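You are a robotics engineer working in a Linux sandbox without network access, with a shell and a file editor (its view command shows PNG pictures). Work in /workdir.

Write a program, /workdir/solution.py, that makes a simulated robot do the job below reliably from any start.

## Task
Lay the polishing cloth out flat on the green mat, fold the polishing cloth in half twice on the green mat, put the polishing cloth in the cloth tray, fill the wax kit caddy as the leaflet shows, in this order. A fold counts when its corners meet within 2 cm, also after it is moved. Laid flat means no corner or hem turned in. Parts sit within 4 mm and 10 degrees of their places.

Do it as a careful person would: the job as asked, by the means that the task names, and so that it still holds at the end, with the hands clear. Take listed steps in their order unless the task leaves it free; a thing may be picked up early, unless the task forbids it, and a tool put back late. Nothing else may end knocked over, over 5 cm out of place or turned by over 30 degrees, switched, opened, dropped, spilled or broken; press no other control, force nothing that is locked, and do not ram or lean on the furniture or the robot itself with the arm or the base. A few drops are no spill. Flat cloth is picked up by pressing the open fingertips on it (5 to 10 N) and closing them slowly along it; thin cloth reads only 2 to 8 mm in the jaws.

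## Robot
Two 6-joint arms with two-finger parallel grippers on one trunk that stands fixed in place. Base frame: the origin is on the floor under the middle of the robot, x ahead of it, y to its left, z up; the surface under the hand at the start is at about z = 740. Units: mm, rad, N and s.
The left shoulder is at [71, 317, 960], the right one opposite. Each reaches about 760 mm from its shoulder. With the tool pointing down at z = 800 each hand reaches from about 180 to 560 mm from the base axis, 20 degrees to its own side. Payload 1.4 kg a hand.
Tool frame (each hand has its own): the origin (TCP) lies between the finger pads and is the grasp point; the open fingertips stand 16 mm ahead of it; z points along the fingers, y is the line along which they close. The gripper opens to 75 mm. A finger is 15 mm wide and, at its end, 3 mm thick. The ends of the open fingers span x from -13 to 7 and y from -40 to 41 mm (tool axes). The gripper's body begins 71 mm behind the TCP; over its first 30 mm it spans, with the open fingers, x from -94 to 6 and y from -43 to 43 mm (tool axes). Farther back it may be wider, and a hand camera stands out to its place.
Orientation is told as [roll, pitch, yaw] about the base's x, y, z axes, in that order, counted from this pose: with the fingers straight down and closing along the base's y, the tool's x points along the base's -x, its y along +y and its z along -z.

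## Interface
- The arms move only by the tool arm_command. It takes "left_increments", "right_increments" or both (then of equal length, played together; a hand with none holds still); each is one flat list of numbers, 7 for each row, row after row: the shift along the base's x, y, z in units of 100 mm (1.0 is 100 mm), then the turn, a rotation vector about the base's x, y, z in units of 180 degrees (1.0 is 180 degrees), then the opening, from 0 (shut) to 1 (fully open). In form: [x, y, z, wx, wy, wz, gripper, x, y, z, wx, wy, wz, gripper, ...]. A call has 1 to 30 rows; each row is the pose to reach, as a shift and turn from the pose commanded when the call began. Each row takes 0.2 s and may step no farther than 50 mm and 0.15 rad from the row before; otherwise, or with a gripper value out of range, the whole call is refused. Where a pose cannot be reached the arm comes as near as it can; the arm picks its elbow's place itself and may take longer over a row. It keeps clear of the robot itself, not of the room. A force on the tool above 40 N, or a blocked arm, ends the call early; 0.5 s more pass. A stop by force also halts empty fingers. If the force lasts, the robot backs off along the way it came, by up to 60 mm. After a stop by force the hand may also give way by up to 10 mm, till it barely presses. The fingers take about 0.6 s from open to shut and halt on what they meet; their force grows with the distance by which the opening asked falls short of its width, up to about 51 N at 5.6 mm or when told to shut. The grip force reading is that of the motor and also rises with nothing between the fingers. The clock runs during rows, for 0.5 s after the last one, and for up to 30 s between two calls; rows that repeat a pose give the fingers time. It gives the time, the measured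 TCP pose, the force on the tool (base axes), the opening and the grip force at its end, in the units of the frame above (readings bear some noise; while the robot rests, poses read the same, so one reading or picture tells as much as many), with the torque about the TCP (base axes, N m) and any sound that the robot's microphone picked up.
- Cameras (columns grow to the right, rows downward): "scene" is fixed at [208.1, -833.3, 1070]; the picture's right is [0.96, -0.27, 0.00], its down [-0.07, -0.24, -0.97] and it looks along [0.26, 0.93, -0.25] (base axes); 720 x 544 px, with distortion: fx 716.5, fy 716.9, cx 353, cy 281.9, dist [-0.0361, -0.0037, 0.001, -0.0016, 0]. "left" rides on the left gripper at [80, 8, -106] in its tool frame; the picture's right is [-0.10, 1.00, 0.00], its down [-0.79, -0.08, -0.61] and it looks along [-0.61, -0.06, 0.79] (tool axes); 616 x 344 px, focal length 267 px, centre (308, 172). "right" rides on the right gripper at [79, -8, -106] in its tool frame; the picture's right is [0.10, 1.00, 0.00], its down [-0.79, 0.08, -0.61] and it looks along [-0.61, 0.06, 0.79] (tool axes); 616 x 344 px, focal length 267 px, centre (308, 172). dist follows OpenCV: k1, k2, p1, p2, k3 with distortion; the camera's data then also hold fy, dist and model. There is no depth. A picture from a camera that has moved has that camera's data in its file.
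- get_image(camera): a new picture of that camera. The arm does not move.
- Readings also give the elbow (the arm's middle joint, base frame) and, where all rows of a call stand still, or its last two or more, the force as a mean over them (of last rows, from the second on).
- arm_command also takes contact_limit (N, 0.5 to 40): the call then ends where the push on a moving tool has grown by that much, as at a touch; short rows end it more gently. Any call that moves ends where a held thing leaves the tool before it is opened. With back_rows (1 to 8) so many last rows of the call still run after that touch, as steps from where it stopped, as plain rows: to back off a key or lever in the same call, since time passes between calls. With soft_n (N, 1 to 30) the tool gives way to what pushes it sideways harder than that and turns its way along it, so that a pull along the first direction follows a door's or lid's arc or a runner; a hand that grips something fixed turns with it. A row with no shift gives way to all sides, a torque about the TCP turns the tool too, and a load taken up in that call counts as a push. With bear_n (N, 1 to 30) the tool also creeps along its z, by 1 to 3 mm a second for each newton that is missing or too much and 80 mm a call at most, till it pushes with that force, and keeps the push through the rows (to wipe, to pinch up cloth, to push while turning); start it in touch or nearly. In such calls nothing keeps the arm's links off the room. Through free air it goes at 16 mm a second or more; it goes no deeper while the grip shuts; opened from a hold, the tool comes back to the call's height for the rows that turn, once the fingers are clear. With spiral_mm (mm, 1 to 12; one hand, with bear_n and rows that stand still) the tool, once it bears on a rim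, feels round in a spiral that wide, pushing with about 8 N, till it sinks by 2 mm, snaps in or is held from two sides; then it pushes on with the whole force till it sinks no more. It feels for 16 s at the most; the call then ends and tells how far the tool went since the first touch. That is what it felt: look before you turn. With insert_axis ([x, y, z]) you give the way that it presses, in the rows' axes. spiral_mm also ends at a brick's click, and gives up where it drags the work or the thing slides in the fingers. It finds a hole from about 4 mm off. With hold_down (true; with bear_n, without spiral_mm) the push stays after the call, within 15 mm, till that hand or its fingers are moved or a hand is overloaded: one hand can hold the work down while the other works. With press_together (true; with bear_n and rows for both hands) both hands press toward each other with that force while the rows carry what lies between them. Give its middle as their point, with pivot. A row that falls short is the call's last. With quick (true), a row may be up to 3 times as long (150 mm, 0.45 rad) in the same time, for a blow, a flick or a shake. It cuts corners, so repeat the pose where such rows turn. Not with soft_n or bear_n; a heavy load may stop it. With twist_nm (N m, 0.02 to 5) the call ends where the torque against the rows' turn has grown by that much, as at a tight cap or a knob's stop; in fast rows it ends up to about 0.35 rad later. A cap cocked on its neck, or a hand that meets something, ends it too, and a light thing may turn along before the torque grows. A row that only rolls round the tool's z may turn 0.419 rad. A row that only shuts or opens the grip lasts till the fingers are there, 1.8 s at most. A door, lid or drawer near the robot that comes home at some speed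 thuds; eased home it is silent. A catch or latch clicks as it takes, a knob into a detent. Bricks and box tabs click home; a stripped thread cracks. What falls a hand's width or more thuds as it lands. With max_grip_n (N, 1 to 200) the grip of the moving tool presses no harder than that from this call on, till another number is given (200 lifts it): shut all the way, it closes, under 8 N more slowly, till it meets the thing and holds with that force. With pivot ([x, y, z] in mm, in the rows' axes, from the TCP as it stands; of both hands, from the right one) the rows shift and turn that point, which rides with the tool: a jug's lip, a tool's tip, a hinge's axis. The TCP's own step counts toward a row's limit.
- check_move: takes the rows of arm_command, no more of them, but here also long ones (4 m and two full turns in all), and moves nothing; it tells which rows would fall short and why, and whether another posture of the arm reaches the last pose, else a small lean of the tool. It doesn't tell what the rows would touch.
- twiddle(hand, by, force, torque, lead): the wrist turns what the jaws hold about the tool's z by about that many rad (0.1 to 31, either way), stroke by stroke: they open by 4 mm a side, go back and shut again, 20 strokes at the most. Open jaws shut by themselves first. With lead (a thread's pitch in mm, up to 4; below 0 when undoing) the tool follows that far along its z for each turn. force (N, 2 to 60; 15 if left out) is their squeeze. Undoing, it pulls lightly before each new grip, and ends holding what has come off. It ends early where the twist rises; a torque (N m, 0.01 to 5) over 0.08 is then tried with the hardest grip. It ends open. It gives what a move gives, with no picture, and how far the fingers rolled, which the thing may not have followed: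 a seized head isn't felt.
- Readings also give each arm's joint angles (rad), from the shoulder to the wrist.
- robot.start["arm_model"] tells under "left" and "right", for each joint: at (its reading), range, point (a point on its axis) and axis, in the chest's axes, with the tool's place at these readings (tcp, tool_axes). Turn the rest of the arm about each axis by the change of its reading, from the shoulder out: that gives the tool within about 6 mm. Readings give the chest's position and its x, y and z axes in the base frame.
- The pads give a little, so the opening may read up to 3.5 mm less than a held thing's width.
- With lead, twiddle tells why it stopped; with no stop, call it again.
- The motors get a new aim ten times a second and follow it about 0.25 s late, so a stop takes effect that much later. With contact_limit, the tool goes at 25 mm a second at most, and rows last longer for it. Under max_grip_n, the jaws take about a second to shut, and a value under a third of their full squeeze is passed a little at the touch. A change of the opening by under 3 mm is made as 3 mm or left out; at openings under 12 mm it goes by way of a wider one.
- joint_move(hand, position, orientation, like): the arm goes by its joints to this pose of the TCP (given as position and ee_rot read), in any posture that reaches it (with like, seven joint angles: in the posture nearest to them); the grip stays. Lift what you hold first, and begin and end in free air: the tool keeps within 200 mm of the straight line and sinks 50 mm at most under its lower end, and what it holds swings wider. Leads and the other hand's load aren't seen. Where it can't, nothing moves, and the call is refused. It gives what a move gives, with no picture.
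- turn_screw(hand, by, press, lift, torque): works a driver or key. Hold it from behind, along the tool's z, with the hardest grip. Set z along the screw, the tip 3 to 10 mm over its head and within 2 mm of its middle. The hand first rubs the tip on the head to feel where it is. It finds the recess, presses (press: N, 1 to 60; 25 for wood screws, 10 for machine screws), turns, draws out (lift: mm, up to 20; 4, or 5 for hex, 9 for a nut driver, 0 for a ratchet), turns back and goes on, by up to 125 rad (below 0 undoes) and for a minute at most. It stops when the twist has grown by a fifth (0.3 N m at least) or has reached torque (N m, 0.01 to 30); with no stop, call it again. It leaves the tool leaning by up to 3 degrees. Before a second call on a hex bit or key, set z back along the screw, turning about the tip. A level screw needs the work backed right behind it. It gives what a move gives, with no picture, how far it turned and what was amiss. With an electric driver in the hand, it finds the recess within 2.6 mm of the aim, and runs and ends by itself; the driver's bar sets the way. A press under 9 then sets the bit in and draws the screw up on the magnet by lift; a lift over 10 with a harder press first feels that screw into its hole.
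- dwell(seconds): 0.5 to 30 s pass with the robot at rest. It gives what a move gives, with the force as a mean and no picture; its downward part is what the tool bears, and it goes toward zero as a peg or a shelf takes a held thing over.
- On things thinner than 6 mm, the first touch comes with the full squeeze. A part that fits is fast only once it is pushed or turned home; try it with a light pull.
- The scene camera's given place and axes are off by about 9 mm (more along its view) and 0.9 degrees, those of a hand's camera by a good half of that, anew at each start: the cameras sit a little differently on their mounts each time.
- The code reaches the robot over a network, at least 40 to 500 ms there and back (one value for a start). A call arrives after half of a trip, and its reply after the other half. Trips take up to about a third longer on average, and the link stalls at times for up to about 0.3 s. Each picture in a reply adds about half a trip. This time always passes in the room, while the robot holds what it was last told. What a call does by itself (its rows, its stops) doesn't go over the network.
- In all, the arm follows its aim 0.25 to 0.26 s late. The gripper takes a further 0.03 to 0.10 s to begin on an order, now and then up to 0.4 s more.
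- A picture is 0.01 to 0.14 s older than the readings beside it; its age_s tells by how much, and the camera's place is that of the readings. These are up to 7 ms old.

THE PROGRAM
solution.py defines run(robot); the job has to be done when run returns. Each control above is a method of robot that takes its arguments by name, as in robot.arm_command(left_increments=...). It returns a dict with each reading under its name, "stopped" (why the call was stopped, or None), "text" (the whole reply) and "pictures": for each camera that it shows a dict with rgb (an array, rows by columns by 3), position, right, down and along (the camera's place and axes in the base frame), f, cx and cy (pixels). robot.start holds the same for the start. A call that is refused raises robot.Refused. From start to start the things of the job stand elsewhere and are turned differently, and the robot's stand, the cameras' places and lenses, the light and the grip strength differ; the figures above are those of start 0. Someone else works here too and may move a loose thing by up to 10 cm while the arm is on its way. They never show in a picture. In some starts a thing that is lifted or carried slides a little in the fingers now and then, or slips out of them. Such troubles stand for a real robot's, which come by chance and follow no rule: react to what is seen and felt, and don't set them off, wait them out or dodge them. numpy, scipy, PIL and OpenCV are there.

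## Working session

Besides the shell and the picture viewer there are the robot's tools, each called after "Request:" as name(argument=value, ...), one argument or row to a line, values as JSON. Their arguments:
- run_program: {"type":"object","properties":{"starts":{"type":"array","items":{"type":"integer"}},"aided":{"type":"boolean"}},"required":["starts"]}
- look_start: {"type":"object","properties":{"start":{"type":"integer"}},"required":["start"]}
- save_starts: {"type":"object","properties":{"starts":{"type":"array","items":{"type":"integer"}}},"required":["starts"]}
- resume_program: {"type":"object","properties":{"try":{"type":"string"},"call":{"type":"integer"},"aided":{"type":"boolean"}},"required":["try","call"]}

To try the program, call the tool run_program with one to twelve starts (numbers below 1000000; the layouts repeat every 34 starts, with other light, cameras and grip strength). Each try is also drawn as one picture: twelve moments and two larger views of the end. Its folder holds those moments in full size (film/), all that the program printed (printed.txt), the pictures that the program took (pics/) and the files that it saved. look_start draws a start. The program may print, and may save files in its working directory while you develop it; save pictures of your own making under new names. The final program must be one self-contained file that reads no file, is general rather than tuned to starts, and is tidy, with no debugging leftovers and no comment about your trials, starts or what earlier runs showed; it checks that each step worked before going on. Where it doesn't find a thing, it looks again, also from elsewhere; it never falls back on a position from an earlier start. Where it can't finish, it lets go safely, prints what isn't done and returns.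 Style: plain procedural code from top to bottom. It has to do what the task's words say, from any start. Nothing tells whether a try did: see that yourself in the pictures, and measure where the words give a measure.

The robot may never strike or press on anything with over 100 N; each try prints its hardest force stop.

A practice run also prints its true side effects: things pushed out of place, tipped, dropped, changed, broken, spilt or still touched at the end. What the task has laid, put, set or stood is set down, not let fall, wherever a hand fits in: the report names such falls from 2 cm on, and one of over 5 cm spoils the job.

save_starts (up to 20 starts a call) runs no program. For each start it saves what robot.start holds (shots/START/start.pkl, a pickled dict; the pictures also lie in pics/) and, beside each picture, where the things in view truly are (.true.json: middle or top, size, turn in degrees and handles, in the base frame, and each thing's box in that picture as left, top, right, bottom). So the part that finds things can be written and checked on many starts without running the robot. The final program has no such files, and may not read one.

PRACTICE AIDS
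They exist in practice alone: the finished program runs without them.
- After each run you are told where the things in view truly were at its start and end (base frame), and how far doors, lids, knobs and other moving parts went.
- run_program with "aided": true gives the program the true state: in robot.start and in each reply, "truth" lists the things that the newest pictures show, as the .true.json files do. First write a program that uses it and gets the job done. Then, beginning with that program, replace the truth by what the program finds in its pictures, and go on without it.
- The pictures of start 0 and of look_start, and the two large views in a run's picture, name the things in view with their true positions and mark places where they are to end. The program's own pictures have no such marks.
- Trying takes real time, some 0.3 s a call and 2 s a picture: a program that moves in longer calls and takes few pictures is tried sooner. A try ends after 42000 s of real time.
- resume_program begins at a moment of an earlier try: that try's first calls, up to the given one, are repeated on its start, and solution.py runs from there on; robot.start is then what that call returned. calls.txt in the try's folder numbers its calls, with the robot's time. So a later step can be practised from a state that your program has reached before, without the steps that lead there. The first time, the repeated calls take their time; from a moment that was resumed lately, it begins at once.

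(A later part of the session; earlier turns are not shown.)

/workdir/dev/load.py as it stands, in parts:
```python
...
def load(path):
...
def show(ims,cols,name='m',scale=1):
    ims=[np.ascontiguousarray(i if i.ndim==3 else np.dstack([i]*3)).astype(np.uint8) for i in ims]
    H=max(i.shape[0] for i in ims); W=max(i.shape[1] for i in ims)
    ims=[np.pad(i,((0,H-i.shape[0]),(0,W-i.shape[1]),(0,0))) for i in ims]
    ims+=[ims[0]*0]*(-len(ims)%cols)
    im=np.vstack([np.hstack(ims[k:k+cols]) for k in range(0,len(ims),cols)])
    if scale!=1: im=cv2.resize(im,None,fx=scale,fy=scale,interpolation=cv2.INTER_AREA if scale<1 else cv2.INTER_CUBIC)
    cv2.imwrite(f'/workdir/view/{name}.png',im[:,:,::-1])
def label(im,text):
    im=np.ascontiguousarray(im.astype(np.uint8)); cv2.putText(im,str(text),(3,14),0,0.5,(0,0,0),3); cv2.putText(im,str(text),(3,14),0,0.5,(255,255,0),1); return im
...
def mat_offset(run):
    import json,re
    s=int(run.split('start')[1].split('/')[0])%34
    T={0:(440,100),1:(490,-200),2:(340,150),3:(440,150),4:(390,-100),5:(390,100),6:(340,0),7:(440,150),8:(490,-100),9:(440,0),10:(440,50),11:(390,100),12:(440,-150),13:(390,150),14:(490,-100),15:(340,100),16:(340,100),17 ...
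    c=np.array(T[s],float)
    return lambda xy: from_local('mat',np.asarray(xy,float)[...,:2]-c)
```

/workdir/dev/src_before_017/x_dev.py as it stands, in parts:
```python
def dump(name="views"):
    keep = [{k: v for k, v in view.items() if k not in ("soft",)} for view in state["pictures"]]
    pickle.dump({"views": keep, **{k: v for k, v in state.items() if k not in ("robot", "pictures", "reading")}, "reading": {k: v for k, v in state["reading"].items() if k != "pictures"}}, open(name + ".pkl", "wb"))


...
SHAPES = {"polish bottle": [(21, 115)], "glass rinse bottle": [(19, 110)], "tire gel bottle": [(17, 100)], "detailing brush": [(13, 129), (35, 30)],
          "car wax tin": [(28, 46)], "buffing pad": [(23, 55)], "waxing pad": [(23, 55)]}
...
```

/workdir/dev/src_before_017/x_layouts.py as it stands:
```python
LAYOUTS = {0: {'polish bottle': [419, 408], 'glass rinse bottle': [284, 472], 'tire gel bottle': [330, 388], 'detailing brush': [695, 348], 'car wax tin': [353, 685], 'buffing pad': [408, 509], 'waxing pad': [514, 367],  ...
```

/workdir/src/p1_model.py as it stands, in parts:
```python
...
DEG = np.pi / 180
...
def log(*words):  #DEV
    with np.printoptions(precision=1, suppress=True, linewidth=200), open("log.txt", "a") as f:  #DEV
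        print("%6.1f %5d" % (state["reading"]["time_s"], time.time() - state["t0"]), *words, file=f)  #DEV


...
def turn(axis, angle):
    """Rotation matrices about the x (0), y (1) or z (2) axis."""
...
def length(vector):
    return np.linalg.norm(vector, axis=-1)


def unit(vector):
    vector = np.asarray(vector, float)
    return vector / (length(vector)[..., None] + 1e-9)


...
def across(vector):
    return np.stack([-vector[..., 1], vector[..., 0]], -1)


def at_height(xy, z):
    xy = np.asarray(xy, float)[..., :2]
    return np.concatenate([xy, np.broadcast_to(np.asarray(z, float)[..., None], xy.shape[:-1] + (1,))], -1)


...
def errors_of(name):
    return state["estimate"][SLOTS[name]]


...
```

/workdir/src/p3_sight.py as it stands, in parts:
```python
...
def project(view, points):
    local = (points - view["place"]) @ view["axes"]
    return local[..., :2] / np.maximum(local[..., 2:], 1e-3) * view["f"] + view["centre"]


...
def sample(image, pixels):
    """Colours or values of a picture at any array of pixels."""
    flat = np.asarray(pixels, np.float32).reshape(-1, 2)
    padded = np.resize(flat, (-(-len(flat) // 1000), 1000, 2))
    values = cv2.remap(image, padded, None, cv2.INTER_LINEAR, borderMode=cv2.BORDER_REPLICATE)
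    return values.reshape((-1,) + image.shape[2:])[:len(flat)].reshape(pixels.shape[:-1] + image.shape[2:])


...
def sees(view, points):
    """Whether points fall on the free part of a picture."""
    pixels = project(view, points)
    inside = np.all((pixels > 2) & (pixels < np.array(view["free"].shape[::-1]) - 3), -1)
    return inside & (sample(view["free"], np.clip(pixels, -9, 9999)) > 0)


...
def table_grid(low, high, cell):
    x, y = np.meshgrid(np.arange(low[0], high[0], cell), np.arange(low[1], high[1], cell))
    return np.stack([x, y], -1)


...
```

View /workdir/view/m.png

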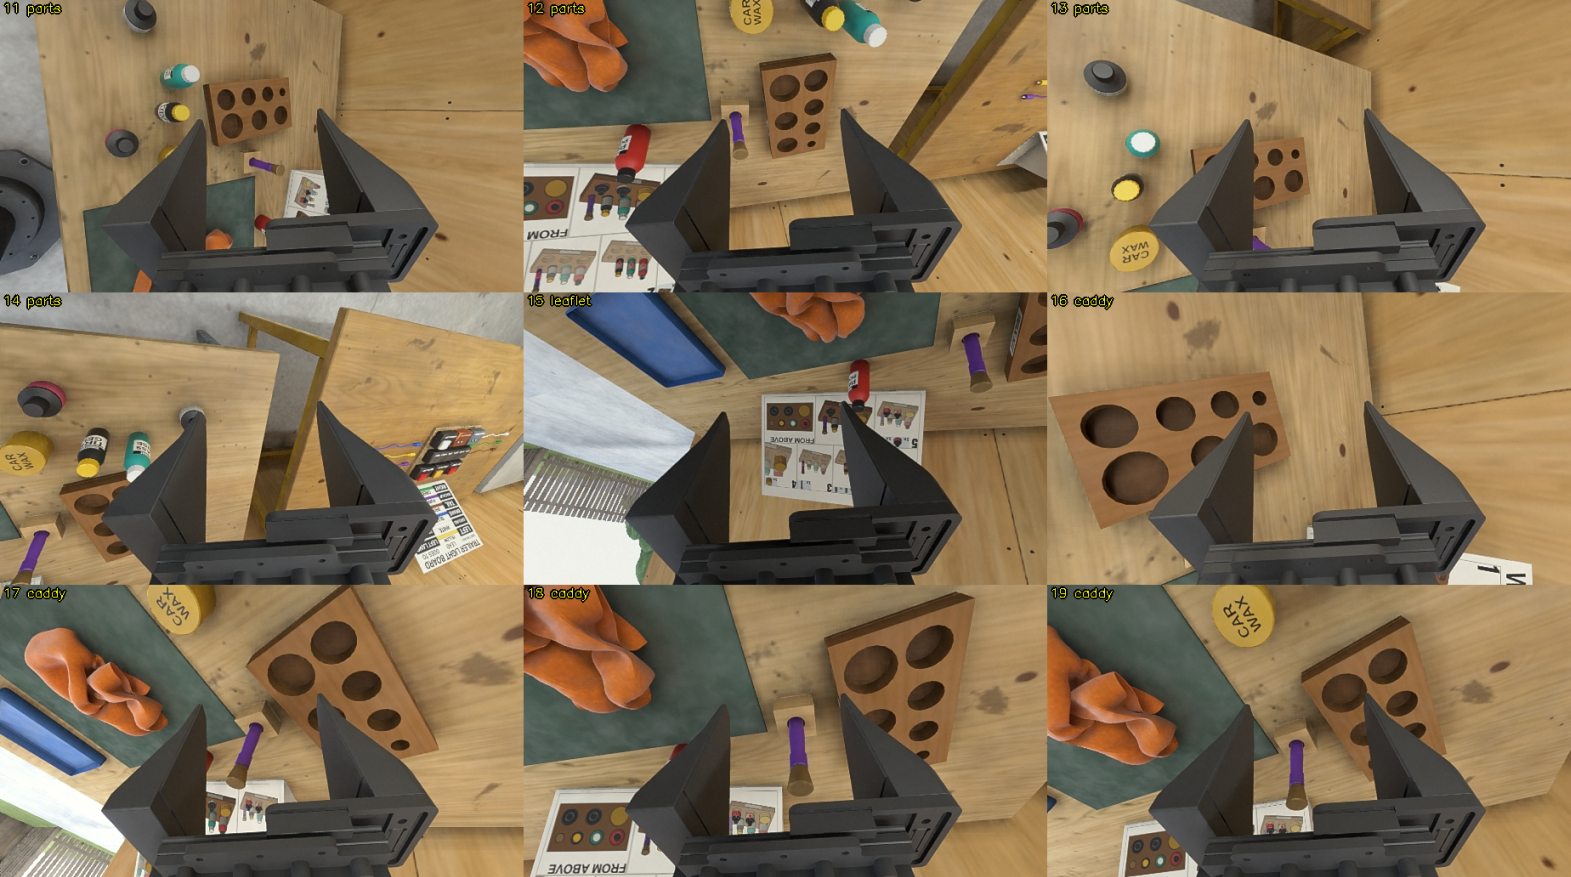

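```bash
cd /workdir/dev; python3 - <<'E'
from load import *
ims=[]
for s in (9,4):
    V=load(f'011_start{s}')
    L=S.LAYOUTS[s]; conv=mat_offset(f'011_start{s}')
    for v in V:
        if v.get('tag') in SHAPES:
            m=project(v,at_height(conv(np.array(L[v['tag']])),785)).astype(int)
            x0,y0=np.clip(m[0]-75,0,616-150),np.clip(m[1]-75,0,344-150)
            ims.append(label(cv2.resize(v['rgb'][y0:y0+150,x0:x0+150][::-1,::-1],None,fx=1.5,fy=1.5,interpolation=cv2.INTER_CUBIC),v['tag']))
show(ims,7)
E
ls ../start0/pics ../pics | head -20; ls ../runs/011_start9/film | head -20
```

```text
../pics:

../start0/pics:
000_left.json
000_left.png
000_right.json
000_right.png
000_scene.json
000_scene.png
00_0s.png
01_7s.png
02_14s.png
03_26s.png
04_34s.png
05_42s.png
06_49s.png
07_57s.png
08_64s.png
09_77s.png
10_82s.png
11_86s.png
```

Request:
look_start(
  start=31,
)

```text
time_s: 0.0
left_position: [286.2, 272.4, 995.1]
left_ee_rot: [-0.002, -0.005, 0.0]
left_force: [0.3, 0.8, -0.1]
left_ft_torque: [-0.03, 0.03, -0.03]
left_grip_width: 75.0
left_grip_force: 0.0
left_joint angles: [0.101, -0.005, 0.0, 1.77, 1.372, 1.569, 0.101]
left_elbow: [78.0, 298.1, 1224.1]
right_position: [266.4, -53.9, 967.6]
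right_ee_rot: [0.009, 0.002, 0.005]
right_force: [0.3, -0.1, -0.4]
right_ft_torque: [0.02, -0.01, 0.02]
right_grip_width: 75.0
right_grip_force: 0.0
right_joint angles: [0.773, 0.298, 0.0, 1.531, 1.307, 1.562, 0.768]
right_elbow: [129.8, -232.1, 1211.9]
chest position: [-0.2, 0.2, 959.9]
chest axes: [[1.0, 0.0004, 0.0], [-0.0004, 1.0, 0.0], [0.0, 0.0, 1.0]]
pictures: runs/030_start31/pics/000_scene.png, runs/030_start31/pics/000_right.png, runs/030_start31/pics/000_left.png
```

View /workdir/view/m.png

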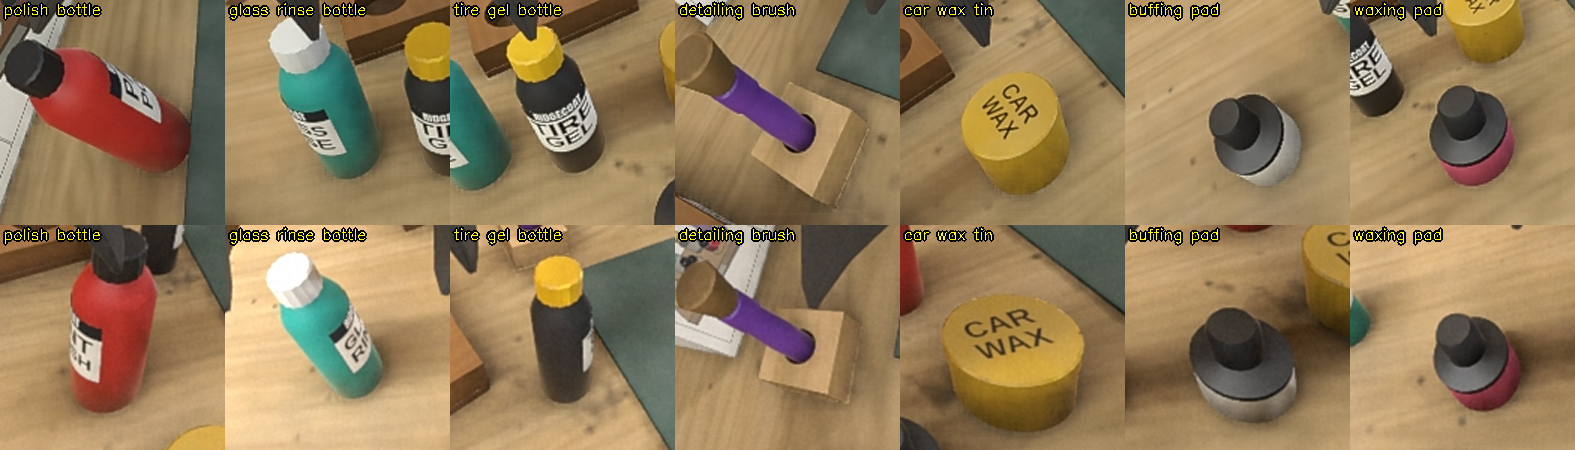

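View /workdir/runs/030_start31/pics/000_left.png

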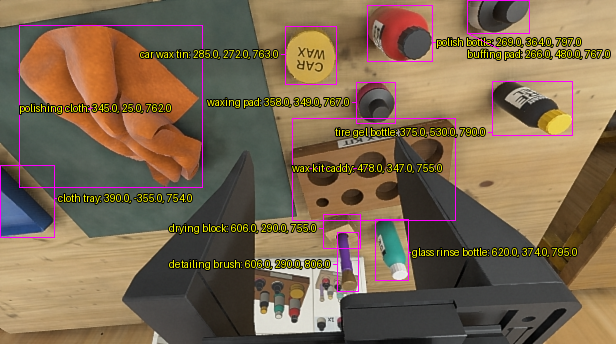

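```bash
cd /workdir/dev; cat > t21.py <<'E'
from load import *
ims=[]; C=[]
for s in (0,4,9,13,22,27):
    V=load(f'011_start{s}')
    L=S.LAYOUTS[s]; conv=mat_offset(f'011_start{s}')
    c=conv(np.array(L['wax kit caddy'])); yaw=L['caddy yaw']*DEG+errors_of('mat')[2]
    g=table_grid((-135,-85),(135,85),0.7)[::-1]
    P=at_height(c+g@turn(2,yaw)[:2,:2].T,770)
    vs=[v for v in V if v.get('tag')=='caddy']
    v=max(vs,key=lambda v:sees(v,P).mean()-length(v['place'][:2]-c)/2000)
    ims.append(label(sample(v['rgb'],project(v,P)),f"{s} yaw {L['caddy yaw']}"))
show(ims,3)
E
python3 t21.py; cp ../view/m.png ../view/a.png; python3 - <<'E'
from load import *
ims=[]
for s in (1,14,29,27):
    V=load(f'011_start{s}')
    v=[v for v in V if v.get('tag')=='leaflet'][0]
    ims.append(v['rgb'][::-1,::-1])
show(ims,2,'b',1.3)
E
```

```text
(no output)
```

View /workdir/view/a.png

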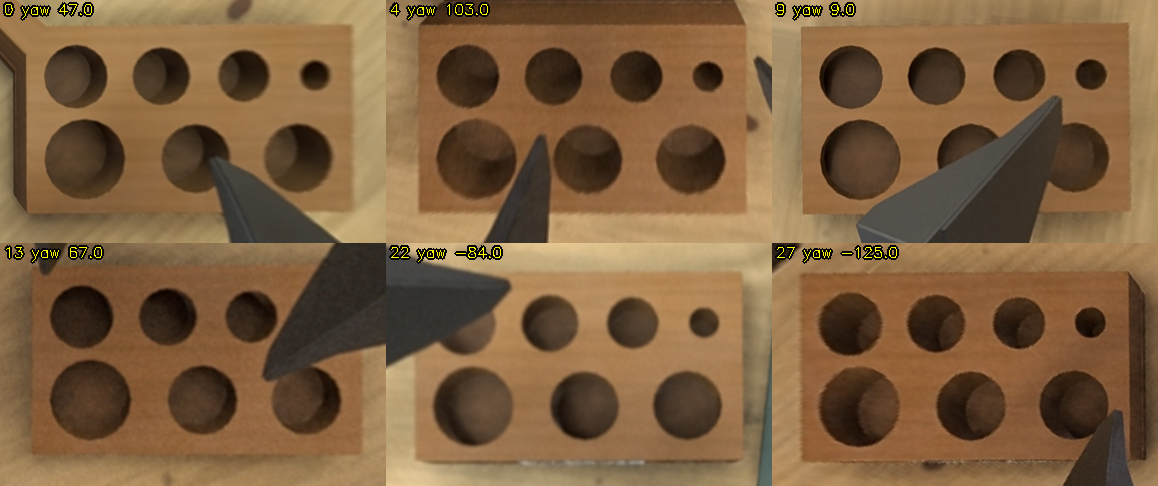

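View /workdir/view/b.png

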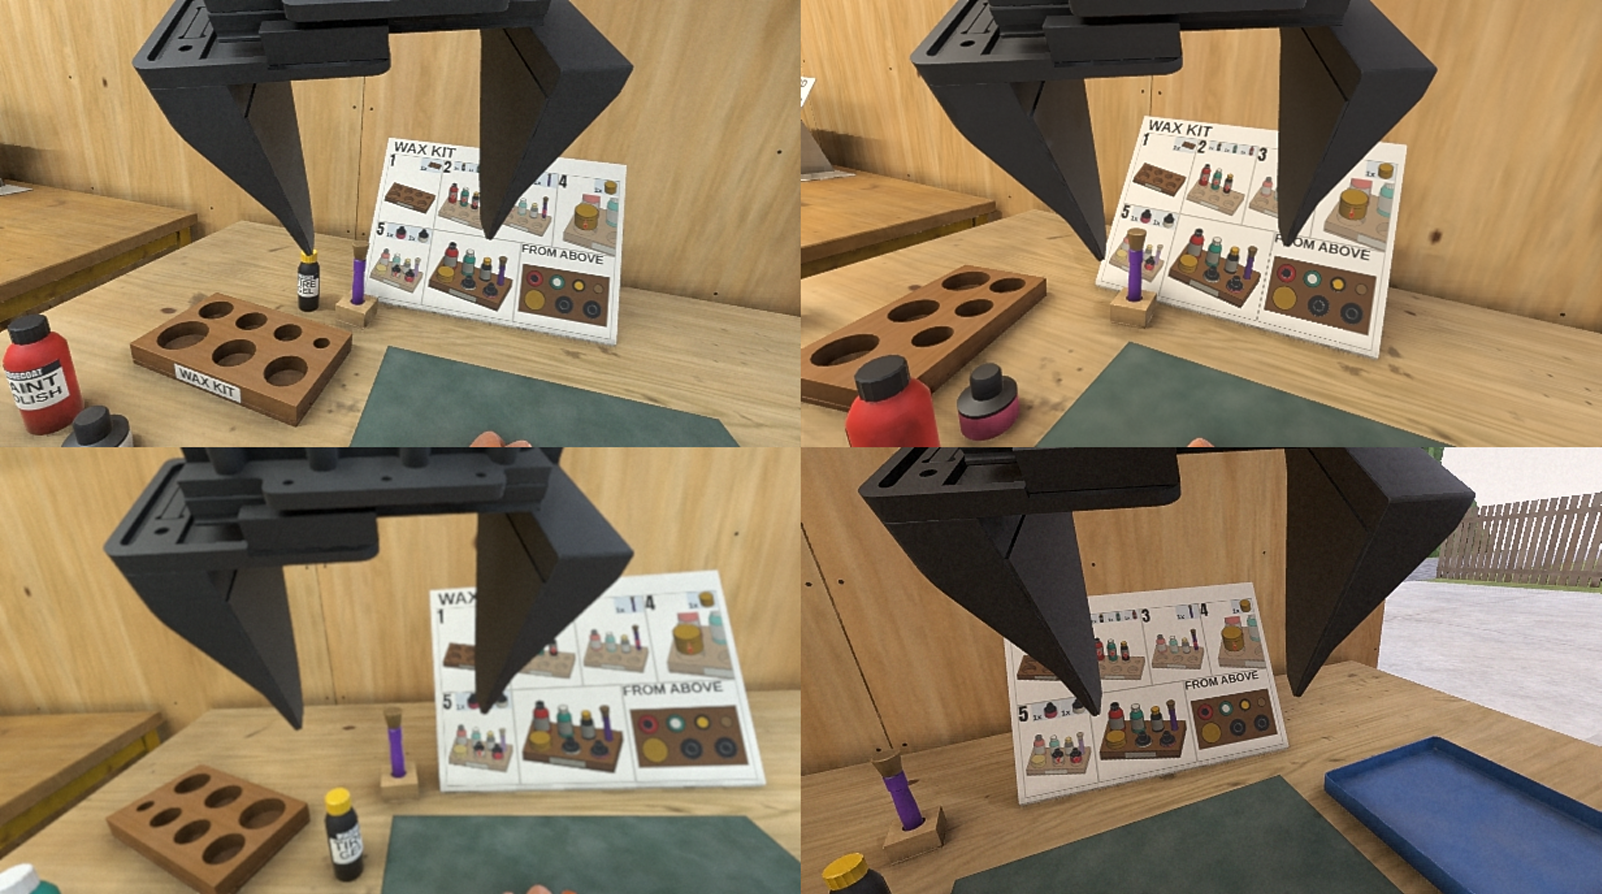

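```bash
cd /workdir/dev; cat > prof.py <<'E'
# fit ring profiles of the parts on the run-011 pictures
from load import *
from scipy.optimize import minimize
RINGS={"polish bottle":[(21,0),(21,86),(11,98),(13,98.1),(13,115)],"glass rinse bottle":[(19,0),(19,82),(10,94),(12,94.1),(12,110)],"tire gel bottle":[(17,0),(17,75),(9,85),(11,85.1),(11,100)],
"detailing brush":[(9.5,30),(9.5,84),(10.5,84.1),(10.5,102),(10,102.1),(13,129)],"car wax tin":[(27.5,0),(27.5,46)],"buffing pad":[(23,0),(23,26),(23,29),(10,35),(10,55)],"waxing pad":[(23,0),(23,26),(23,29),(10,35),(10,55)]}
CROPS=[]
for s in (0,1,2,4,9,10,13,14,22,24,27,29):
    V=load(f'011_start{s}'); L=S.LAYOUTS[s]; conv=mat_offset(f'011_start{s}')
    for v in V:
        for n in RINGS:
            xy=conv(np.array(L[n])); P=at_height(np.tile(xy,(3,1)),np.array([740,790,740+RINGS[n][-1][1]]))
            if v.get('tag') and sees(v,P).all(): CROPS.append((n,s,xy,{k:v[k] for k in('rgb','place','axes','f','centre','free','number')},length(v['place']-P[1]),v['place'][2]-790))
pickle.dump(CROPS,open('/tmp/crops.pkl','wb'))
ims=[]
for n in RINGS:
    c=sorted([c for c in CROPS if c[0]==n],key=lambda c:c[4]+400*(c[5]/c[4]))[:3]
    for _,s,xy,v,d,h in c:
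        # side elevation: resample on the vertical plane through the axis
        side=across(unit(xy-v['place'][:2])); a,z=np.meshgrid(np.arange(-35,35,1/3),np.arange(145,-15,-1/3))
        im=sample(v['rgb'],project(v,at_height(xy+a[...,None]*side,740+z)))
        im[15::30,:6]=255; im[-5:,15::30]=255
        for r,zz in RINGS[n]:
            for sg in(-1,1): cv2.circle(im,(int((35+sg*r)*3),int((145-zz)*3)),1,(0,255,0),-1)
        ims.append(label(im,f"{s} el {np.degrees(np.arcsin(h/d)):.0f}"))
show([ims[3*j+i] for i in range(2) for j in range(7)],7)
E
python3 prof.py
```

```text
(no output)
```

View /workdir/view/m.png

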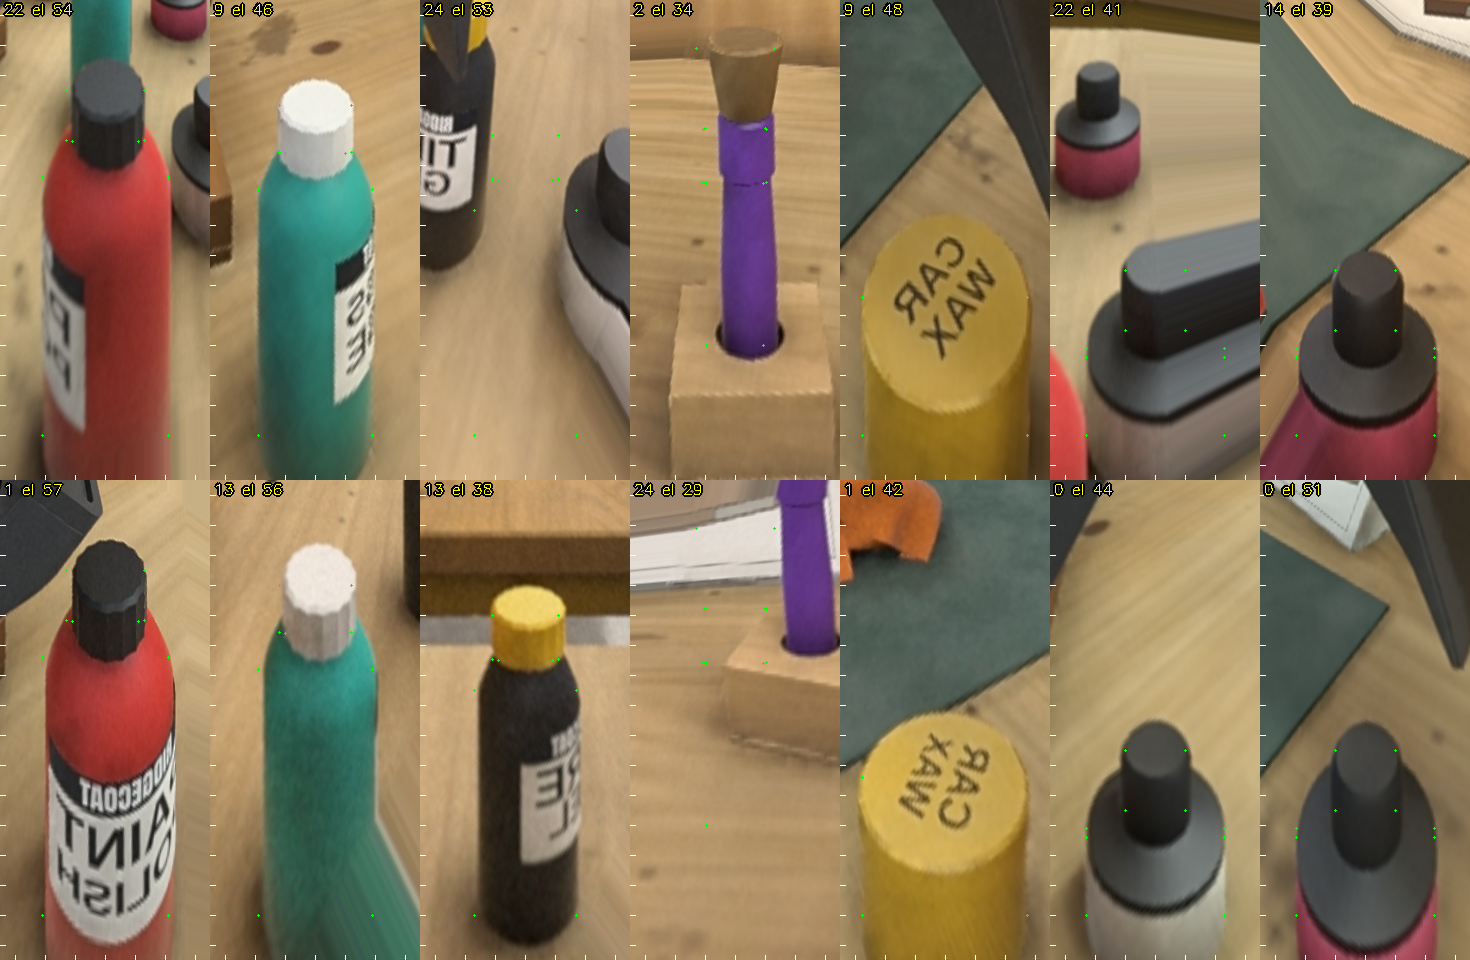

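```bash
cd /workdir/dev; cat > t22.py <<'E'
from load import *
C=pickle.load(open('/tmp/crops.pkl','rb'))
SP={'red':("polish bottle",[(0,88)]),'redlow':("polish bottle",[(20,10)]),'capblack':("polish bottle",[(0,114)]),'teal':("glass rinse bottle",[(14,88)]),'teallow':("glass rinse bottle",[(19,10)]),'white':("glass rinse bottle",[(0,110)]),'gelblack':("tire gel bottle",[(17,10)]),'yellowcap':("tire gel bottle",[(0,100)]),
'purple':("detailing brush",[(9,60)]),'bristle':("detailing brush",[(10,116)]),'tinside':("car wax tin",[(27,25)]),'tintop':("car wax tin",[(22,46)]),'foam':("buffing pad",[(23,14)]),'plate':("buffing pad",[(17,32)]),'pink':("waxing pad",[(23,14)]),'block':("detailing brush",[(19,30)]),'table':("car wax tin",[(50,0)])}
SP['red']=("polish bottle",[(17,90)])
def woodref(rgb):
    f=rgb[::4,::4].reshape(-1,3).astype(float)+4; r,g,b=f.T; w=(r>g*1.05)&(r<g*1.42)&(g>b*1.15)&(g>70)
    return np.median(f[w],0) if w.sum()>50 else None
W=[]
for k,(n,pts) in SP.items():
    F=[]
    for name,s,xy,v,d,h in C:
        if name!=n or s==24 or h/d>0.85: continue
        ref=woodref(v['rgb']); W.append(ref)
        t=unit(v['place'][:2]-xy); P=at_height(xy+pts[0][0]*t,740+pts[0][1])
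        c=sample(cv2.blur(v['rgb'].astype(np.float32),(2,2))+4,project(v,P[None]))[0]
        l=np.log(c/ref); F.append([l[0]-l[1],l[1]-l[2],l.mean(),np.log(c[0]/c[1]),np.log(c[1]/c[2]),c.mean()])
    F=np.array(F); print('%-9s'%k,len(F),' | '.join('%.2f %.2f %.2f'%tuple(np.percentile(F[:,j],[8,50,92])) for j in range(6)))
W=np.array(W); print(np.percentile(np.c_[np.log(W[:,0]/W[:,1]),np.log(W[:,1]/W[:,2]),W.mean(1)],[0,8,50,92,100],axis=0).round(2).tolist())
for s in (0,1,2,4,9,10,13,14,22,24,27,29):
    V=load(f'011_start{s}'); L=S.LAYOUTS[s]; print(s,errors_of('mat')[:2],np.array(L['cloth tray'])+(0,355),mat_offset(f'011_start{s}')(np.array(L['cloth tray'])+(0,355))-errors_of('mat')[:2],end=';')
E
python3 t22.py; grep -c . ../runs/011_start24/log.txt; grep -E "mat |TEXT" ../runs/011_start24/log.txt | cut -c1-200 | tail -22
```

```text
red       29 0.81 0.86 0.92 | -0.32 -0.28 -0.25 | -0.67 -0.55 -0.36 | 0.96 1.03 1.12 | 0.03 0.07 0.13 | 88.15 97.62 125.07
redlow    29 0.29 0.62 0.83 | -0.16 -0.08 -0.01 | -1.32 -1.00 -0.73 | 0.48 0.79 1.03 | 0.20 0.27 0.37 | 45.33 62.83 81.10
capblack  29 -0.21 -0.14 -0.10 | -0.40 -0.33 -0.26 | -1.06 -0.85 -0.53 | -0.04 0.04 0.09 | -0.04 0.02 0.08 | 50.98 62.85 89.02
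teal      32 -1.24 -1.14 -0.99 | -0.35 -0.30 -0.25 | -0.50 -0.30 -0.22 | -1.05 -0.95 -0.78 | 0.05 0.07 0.13 | 96.47 118.32 130.24
teallow   32 -0.77 -0.51 -0.08 | -0.20 -0.15 -0.04 | -1.10 -0.78 -0.48 | -0.57 -0.32 0.14 | 0.18 0.22 0.35 | 49.52 66.69 90.38
white     32 -0.21 -0.18 -0.16 | -0.39 -0.36 -0.32 | 0.39 0.52 0.56 | -0.01 0.01 0.05 | -0.00 0.02 0.05 | 210.17 244.34 258.46
gelblack  39 -0.08 -0.02 0.04 | -0.19 -0.08 0.07 | -1.57 -1.17 -0.29 | 0.09 0.17 0.24 | 0.16 0.31 0.45 | 29.65 48.11 110.92
yellowcap 39 -0.07 -0.01 0.07 | 0.59 0.87 1.12 | -0.35 -0.04 0.09 | 0.12 0.19 0.25 | 0.98 1.26 1.49 | 122.07 167.73 187.83
purple    59 0.30 0.33 0.35 | -1.26 -1.21 -1.16 | -0.58 -0.44 -0.36 | 0.47 0.53 0.58 | -0.89 -0.83 -0.78 | 82.61 95.74 113.28
bristle   59 0.03 0.06 0.08 | -0.00 0.10 0.15 | -0.80 -0.69 -0.60 | 0.20 0.26 0.32 | 0.38 0.47 0.55 | 64.64 74.60 85.81
tinside   38 0.07 0.09 0.14 | 0.56 0.81 0.89 | -0.95 -0.67 -0.45 | 0.24 0.27 0.34 | 0.89 1.19 1.30 | 69.51 89.72 110.57
tintop    38 -0.00 0.01 0.04 | 0.28 0.33 0.50 | -0.21 0.00 0.10 | 0.14 0.19 0.25 | 0.65 0.72 0.88 | 131.64 154.71 181.37
foam      41 -0.14 -0.09 -0.02 | -0.30 -0.23 -0.12 | -0.51 -0.30 -0.07 | 0.02 0.09 0.15 | 0.08 0.13 0.26 | 88.95 107.87 138.45
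plate     41 -0.19 -0.18 -0.14 | -0.38 -0.35 -0.31 | -0.71 -0.45 -0.29 | -0.04 -0.02 0.07 | -0.05 0.02 0.07 | 74.18 93.03 116.38
pink      47 0.17 0.63 0.70 | -0.60 -0.53 -0.19 | -1.01 -0.74 -0.42 | 0.39 0.81 0.90 | -0.21 -0.15 0.21 | 57.90 79.73 100.00
block     59 -0.02 -0.01 0.01 | -0.08 -0.04 -0.01 | -0.03 0.08 0.12 | 0.15 0.19 0.24 | 0.31 0.34 0.38 | 135.94 158.70 175.82
table     38 -0.07 -0.02 0.02 | -0.11 -0.04 0.03 | -0.38 -0.06 0.13 | 0.10 0.16 0.22 | 0.24 0.34 0.39 | 98.57 140.29 173.81
[[0.13, 0.29, 116.33], [0.15, 0.32, 138.0], [0.19, 0.38, 150.67], [0.23, 0.41, 164.67], [0.27, 0.45, 181.33]]
0 [448.5  98.4] [440 100] [0. 0.];1 [ 500.  -197.4] [ 490 -200] [0. 0.];2 [329.7 151.7] [340 150] [0. 0.];4 [ 389.7 -103.4] [ 390 -100] [0. 0.];9 [435.8   0.9] [440   0] [0. 0.];10 [448.3  52.6] [440  50] [0. 0.];13 [394.7 149.6] [390 150] [0. 0.];14 [ 489.9 -104.9] [ 490 -100] [0. 0.];22 [448.7 250.7] [440 250] [0. 0.];24 [455.4 142.6] [440 150] [0. 0.];27 [491.8  -6.1] [490   0] [0. 0.];29 [ 491.  -100.6] [ 490 -100] [0. 0.];70
   0.0     2 mat [420. 128.] -3.0 share 0.61
   6.7    17     mat points 242 of 247 rms 0.09 surprise 3.0 shift [-30.6   0.6  14.2] turn [-3.1 -6.8 -3.3]
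  11.9    27     mat points 340 of 355 rms 0.11 surprise 2.5 shift [ -8.6 -13.9  -3.8] turn [-0.8 -1.   0.1]
  16.9    39     mat points 227 of 231 rms 0.11 surprise 1.7 shift [ 0.8 -2.9  0.5] turn [-0.1  0.6  0.1]
  20.0    46     mat points 391 of 454 rms 0.13 surprise 1.9 shift [-2.8 -1.3 -0.8] turn [ 0.  -0.3 -0. ]
  23.9    55     mat points 337 of 346 rms 0.12 surprise 1.3 shift [ 5.9 -0.7  1.3] turn [ 0.5 -2.4 -1.4]
  25.9    61     mat points 235 of 248 rms 0.14 surprise 1.6 shift [ 0.6 -4.7 -2.1] turn [0.3 0.4 0.2]
  28.4    67     mat points 243 of 247 rms 0.10 surprise 1.3 shift [ 0.6  1.7 -1. ] turn [-0.2  0.2  0.1]
  30.4    73     mat points 385 of 392 rms 0.14 surprise 0.7 shift [-0.5  0.2  0. ] turn [ 0.1 -0.   0. ]
  30.4    73 mat [456.  142.6] -1.2472328700283228
  38.4    91     mat points 122 of 129 rms 0.06 surprise 1.3 shift [ 0.3 -0.5 -0.2] turn [-0.1 -0.   0.2]
  44.8   107     mat points 214 of 230 rms 0.09 surprise 1.4 shift [ 0.4 -0.2  0.8] turn [-0.2 -0.2 -0.1]
  87.2   233     mat points 176 of 177 rms 0.10 surprise 1.4 shift [-0.4 -0.1  0.6] turn [ 0.3  0.1 -0.2]
```

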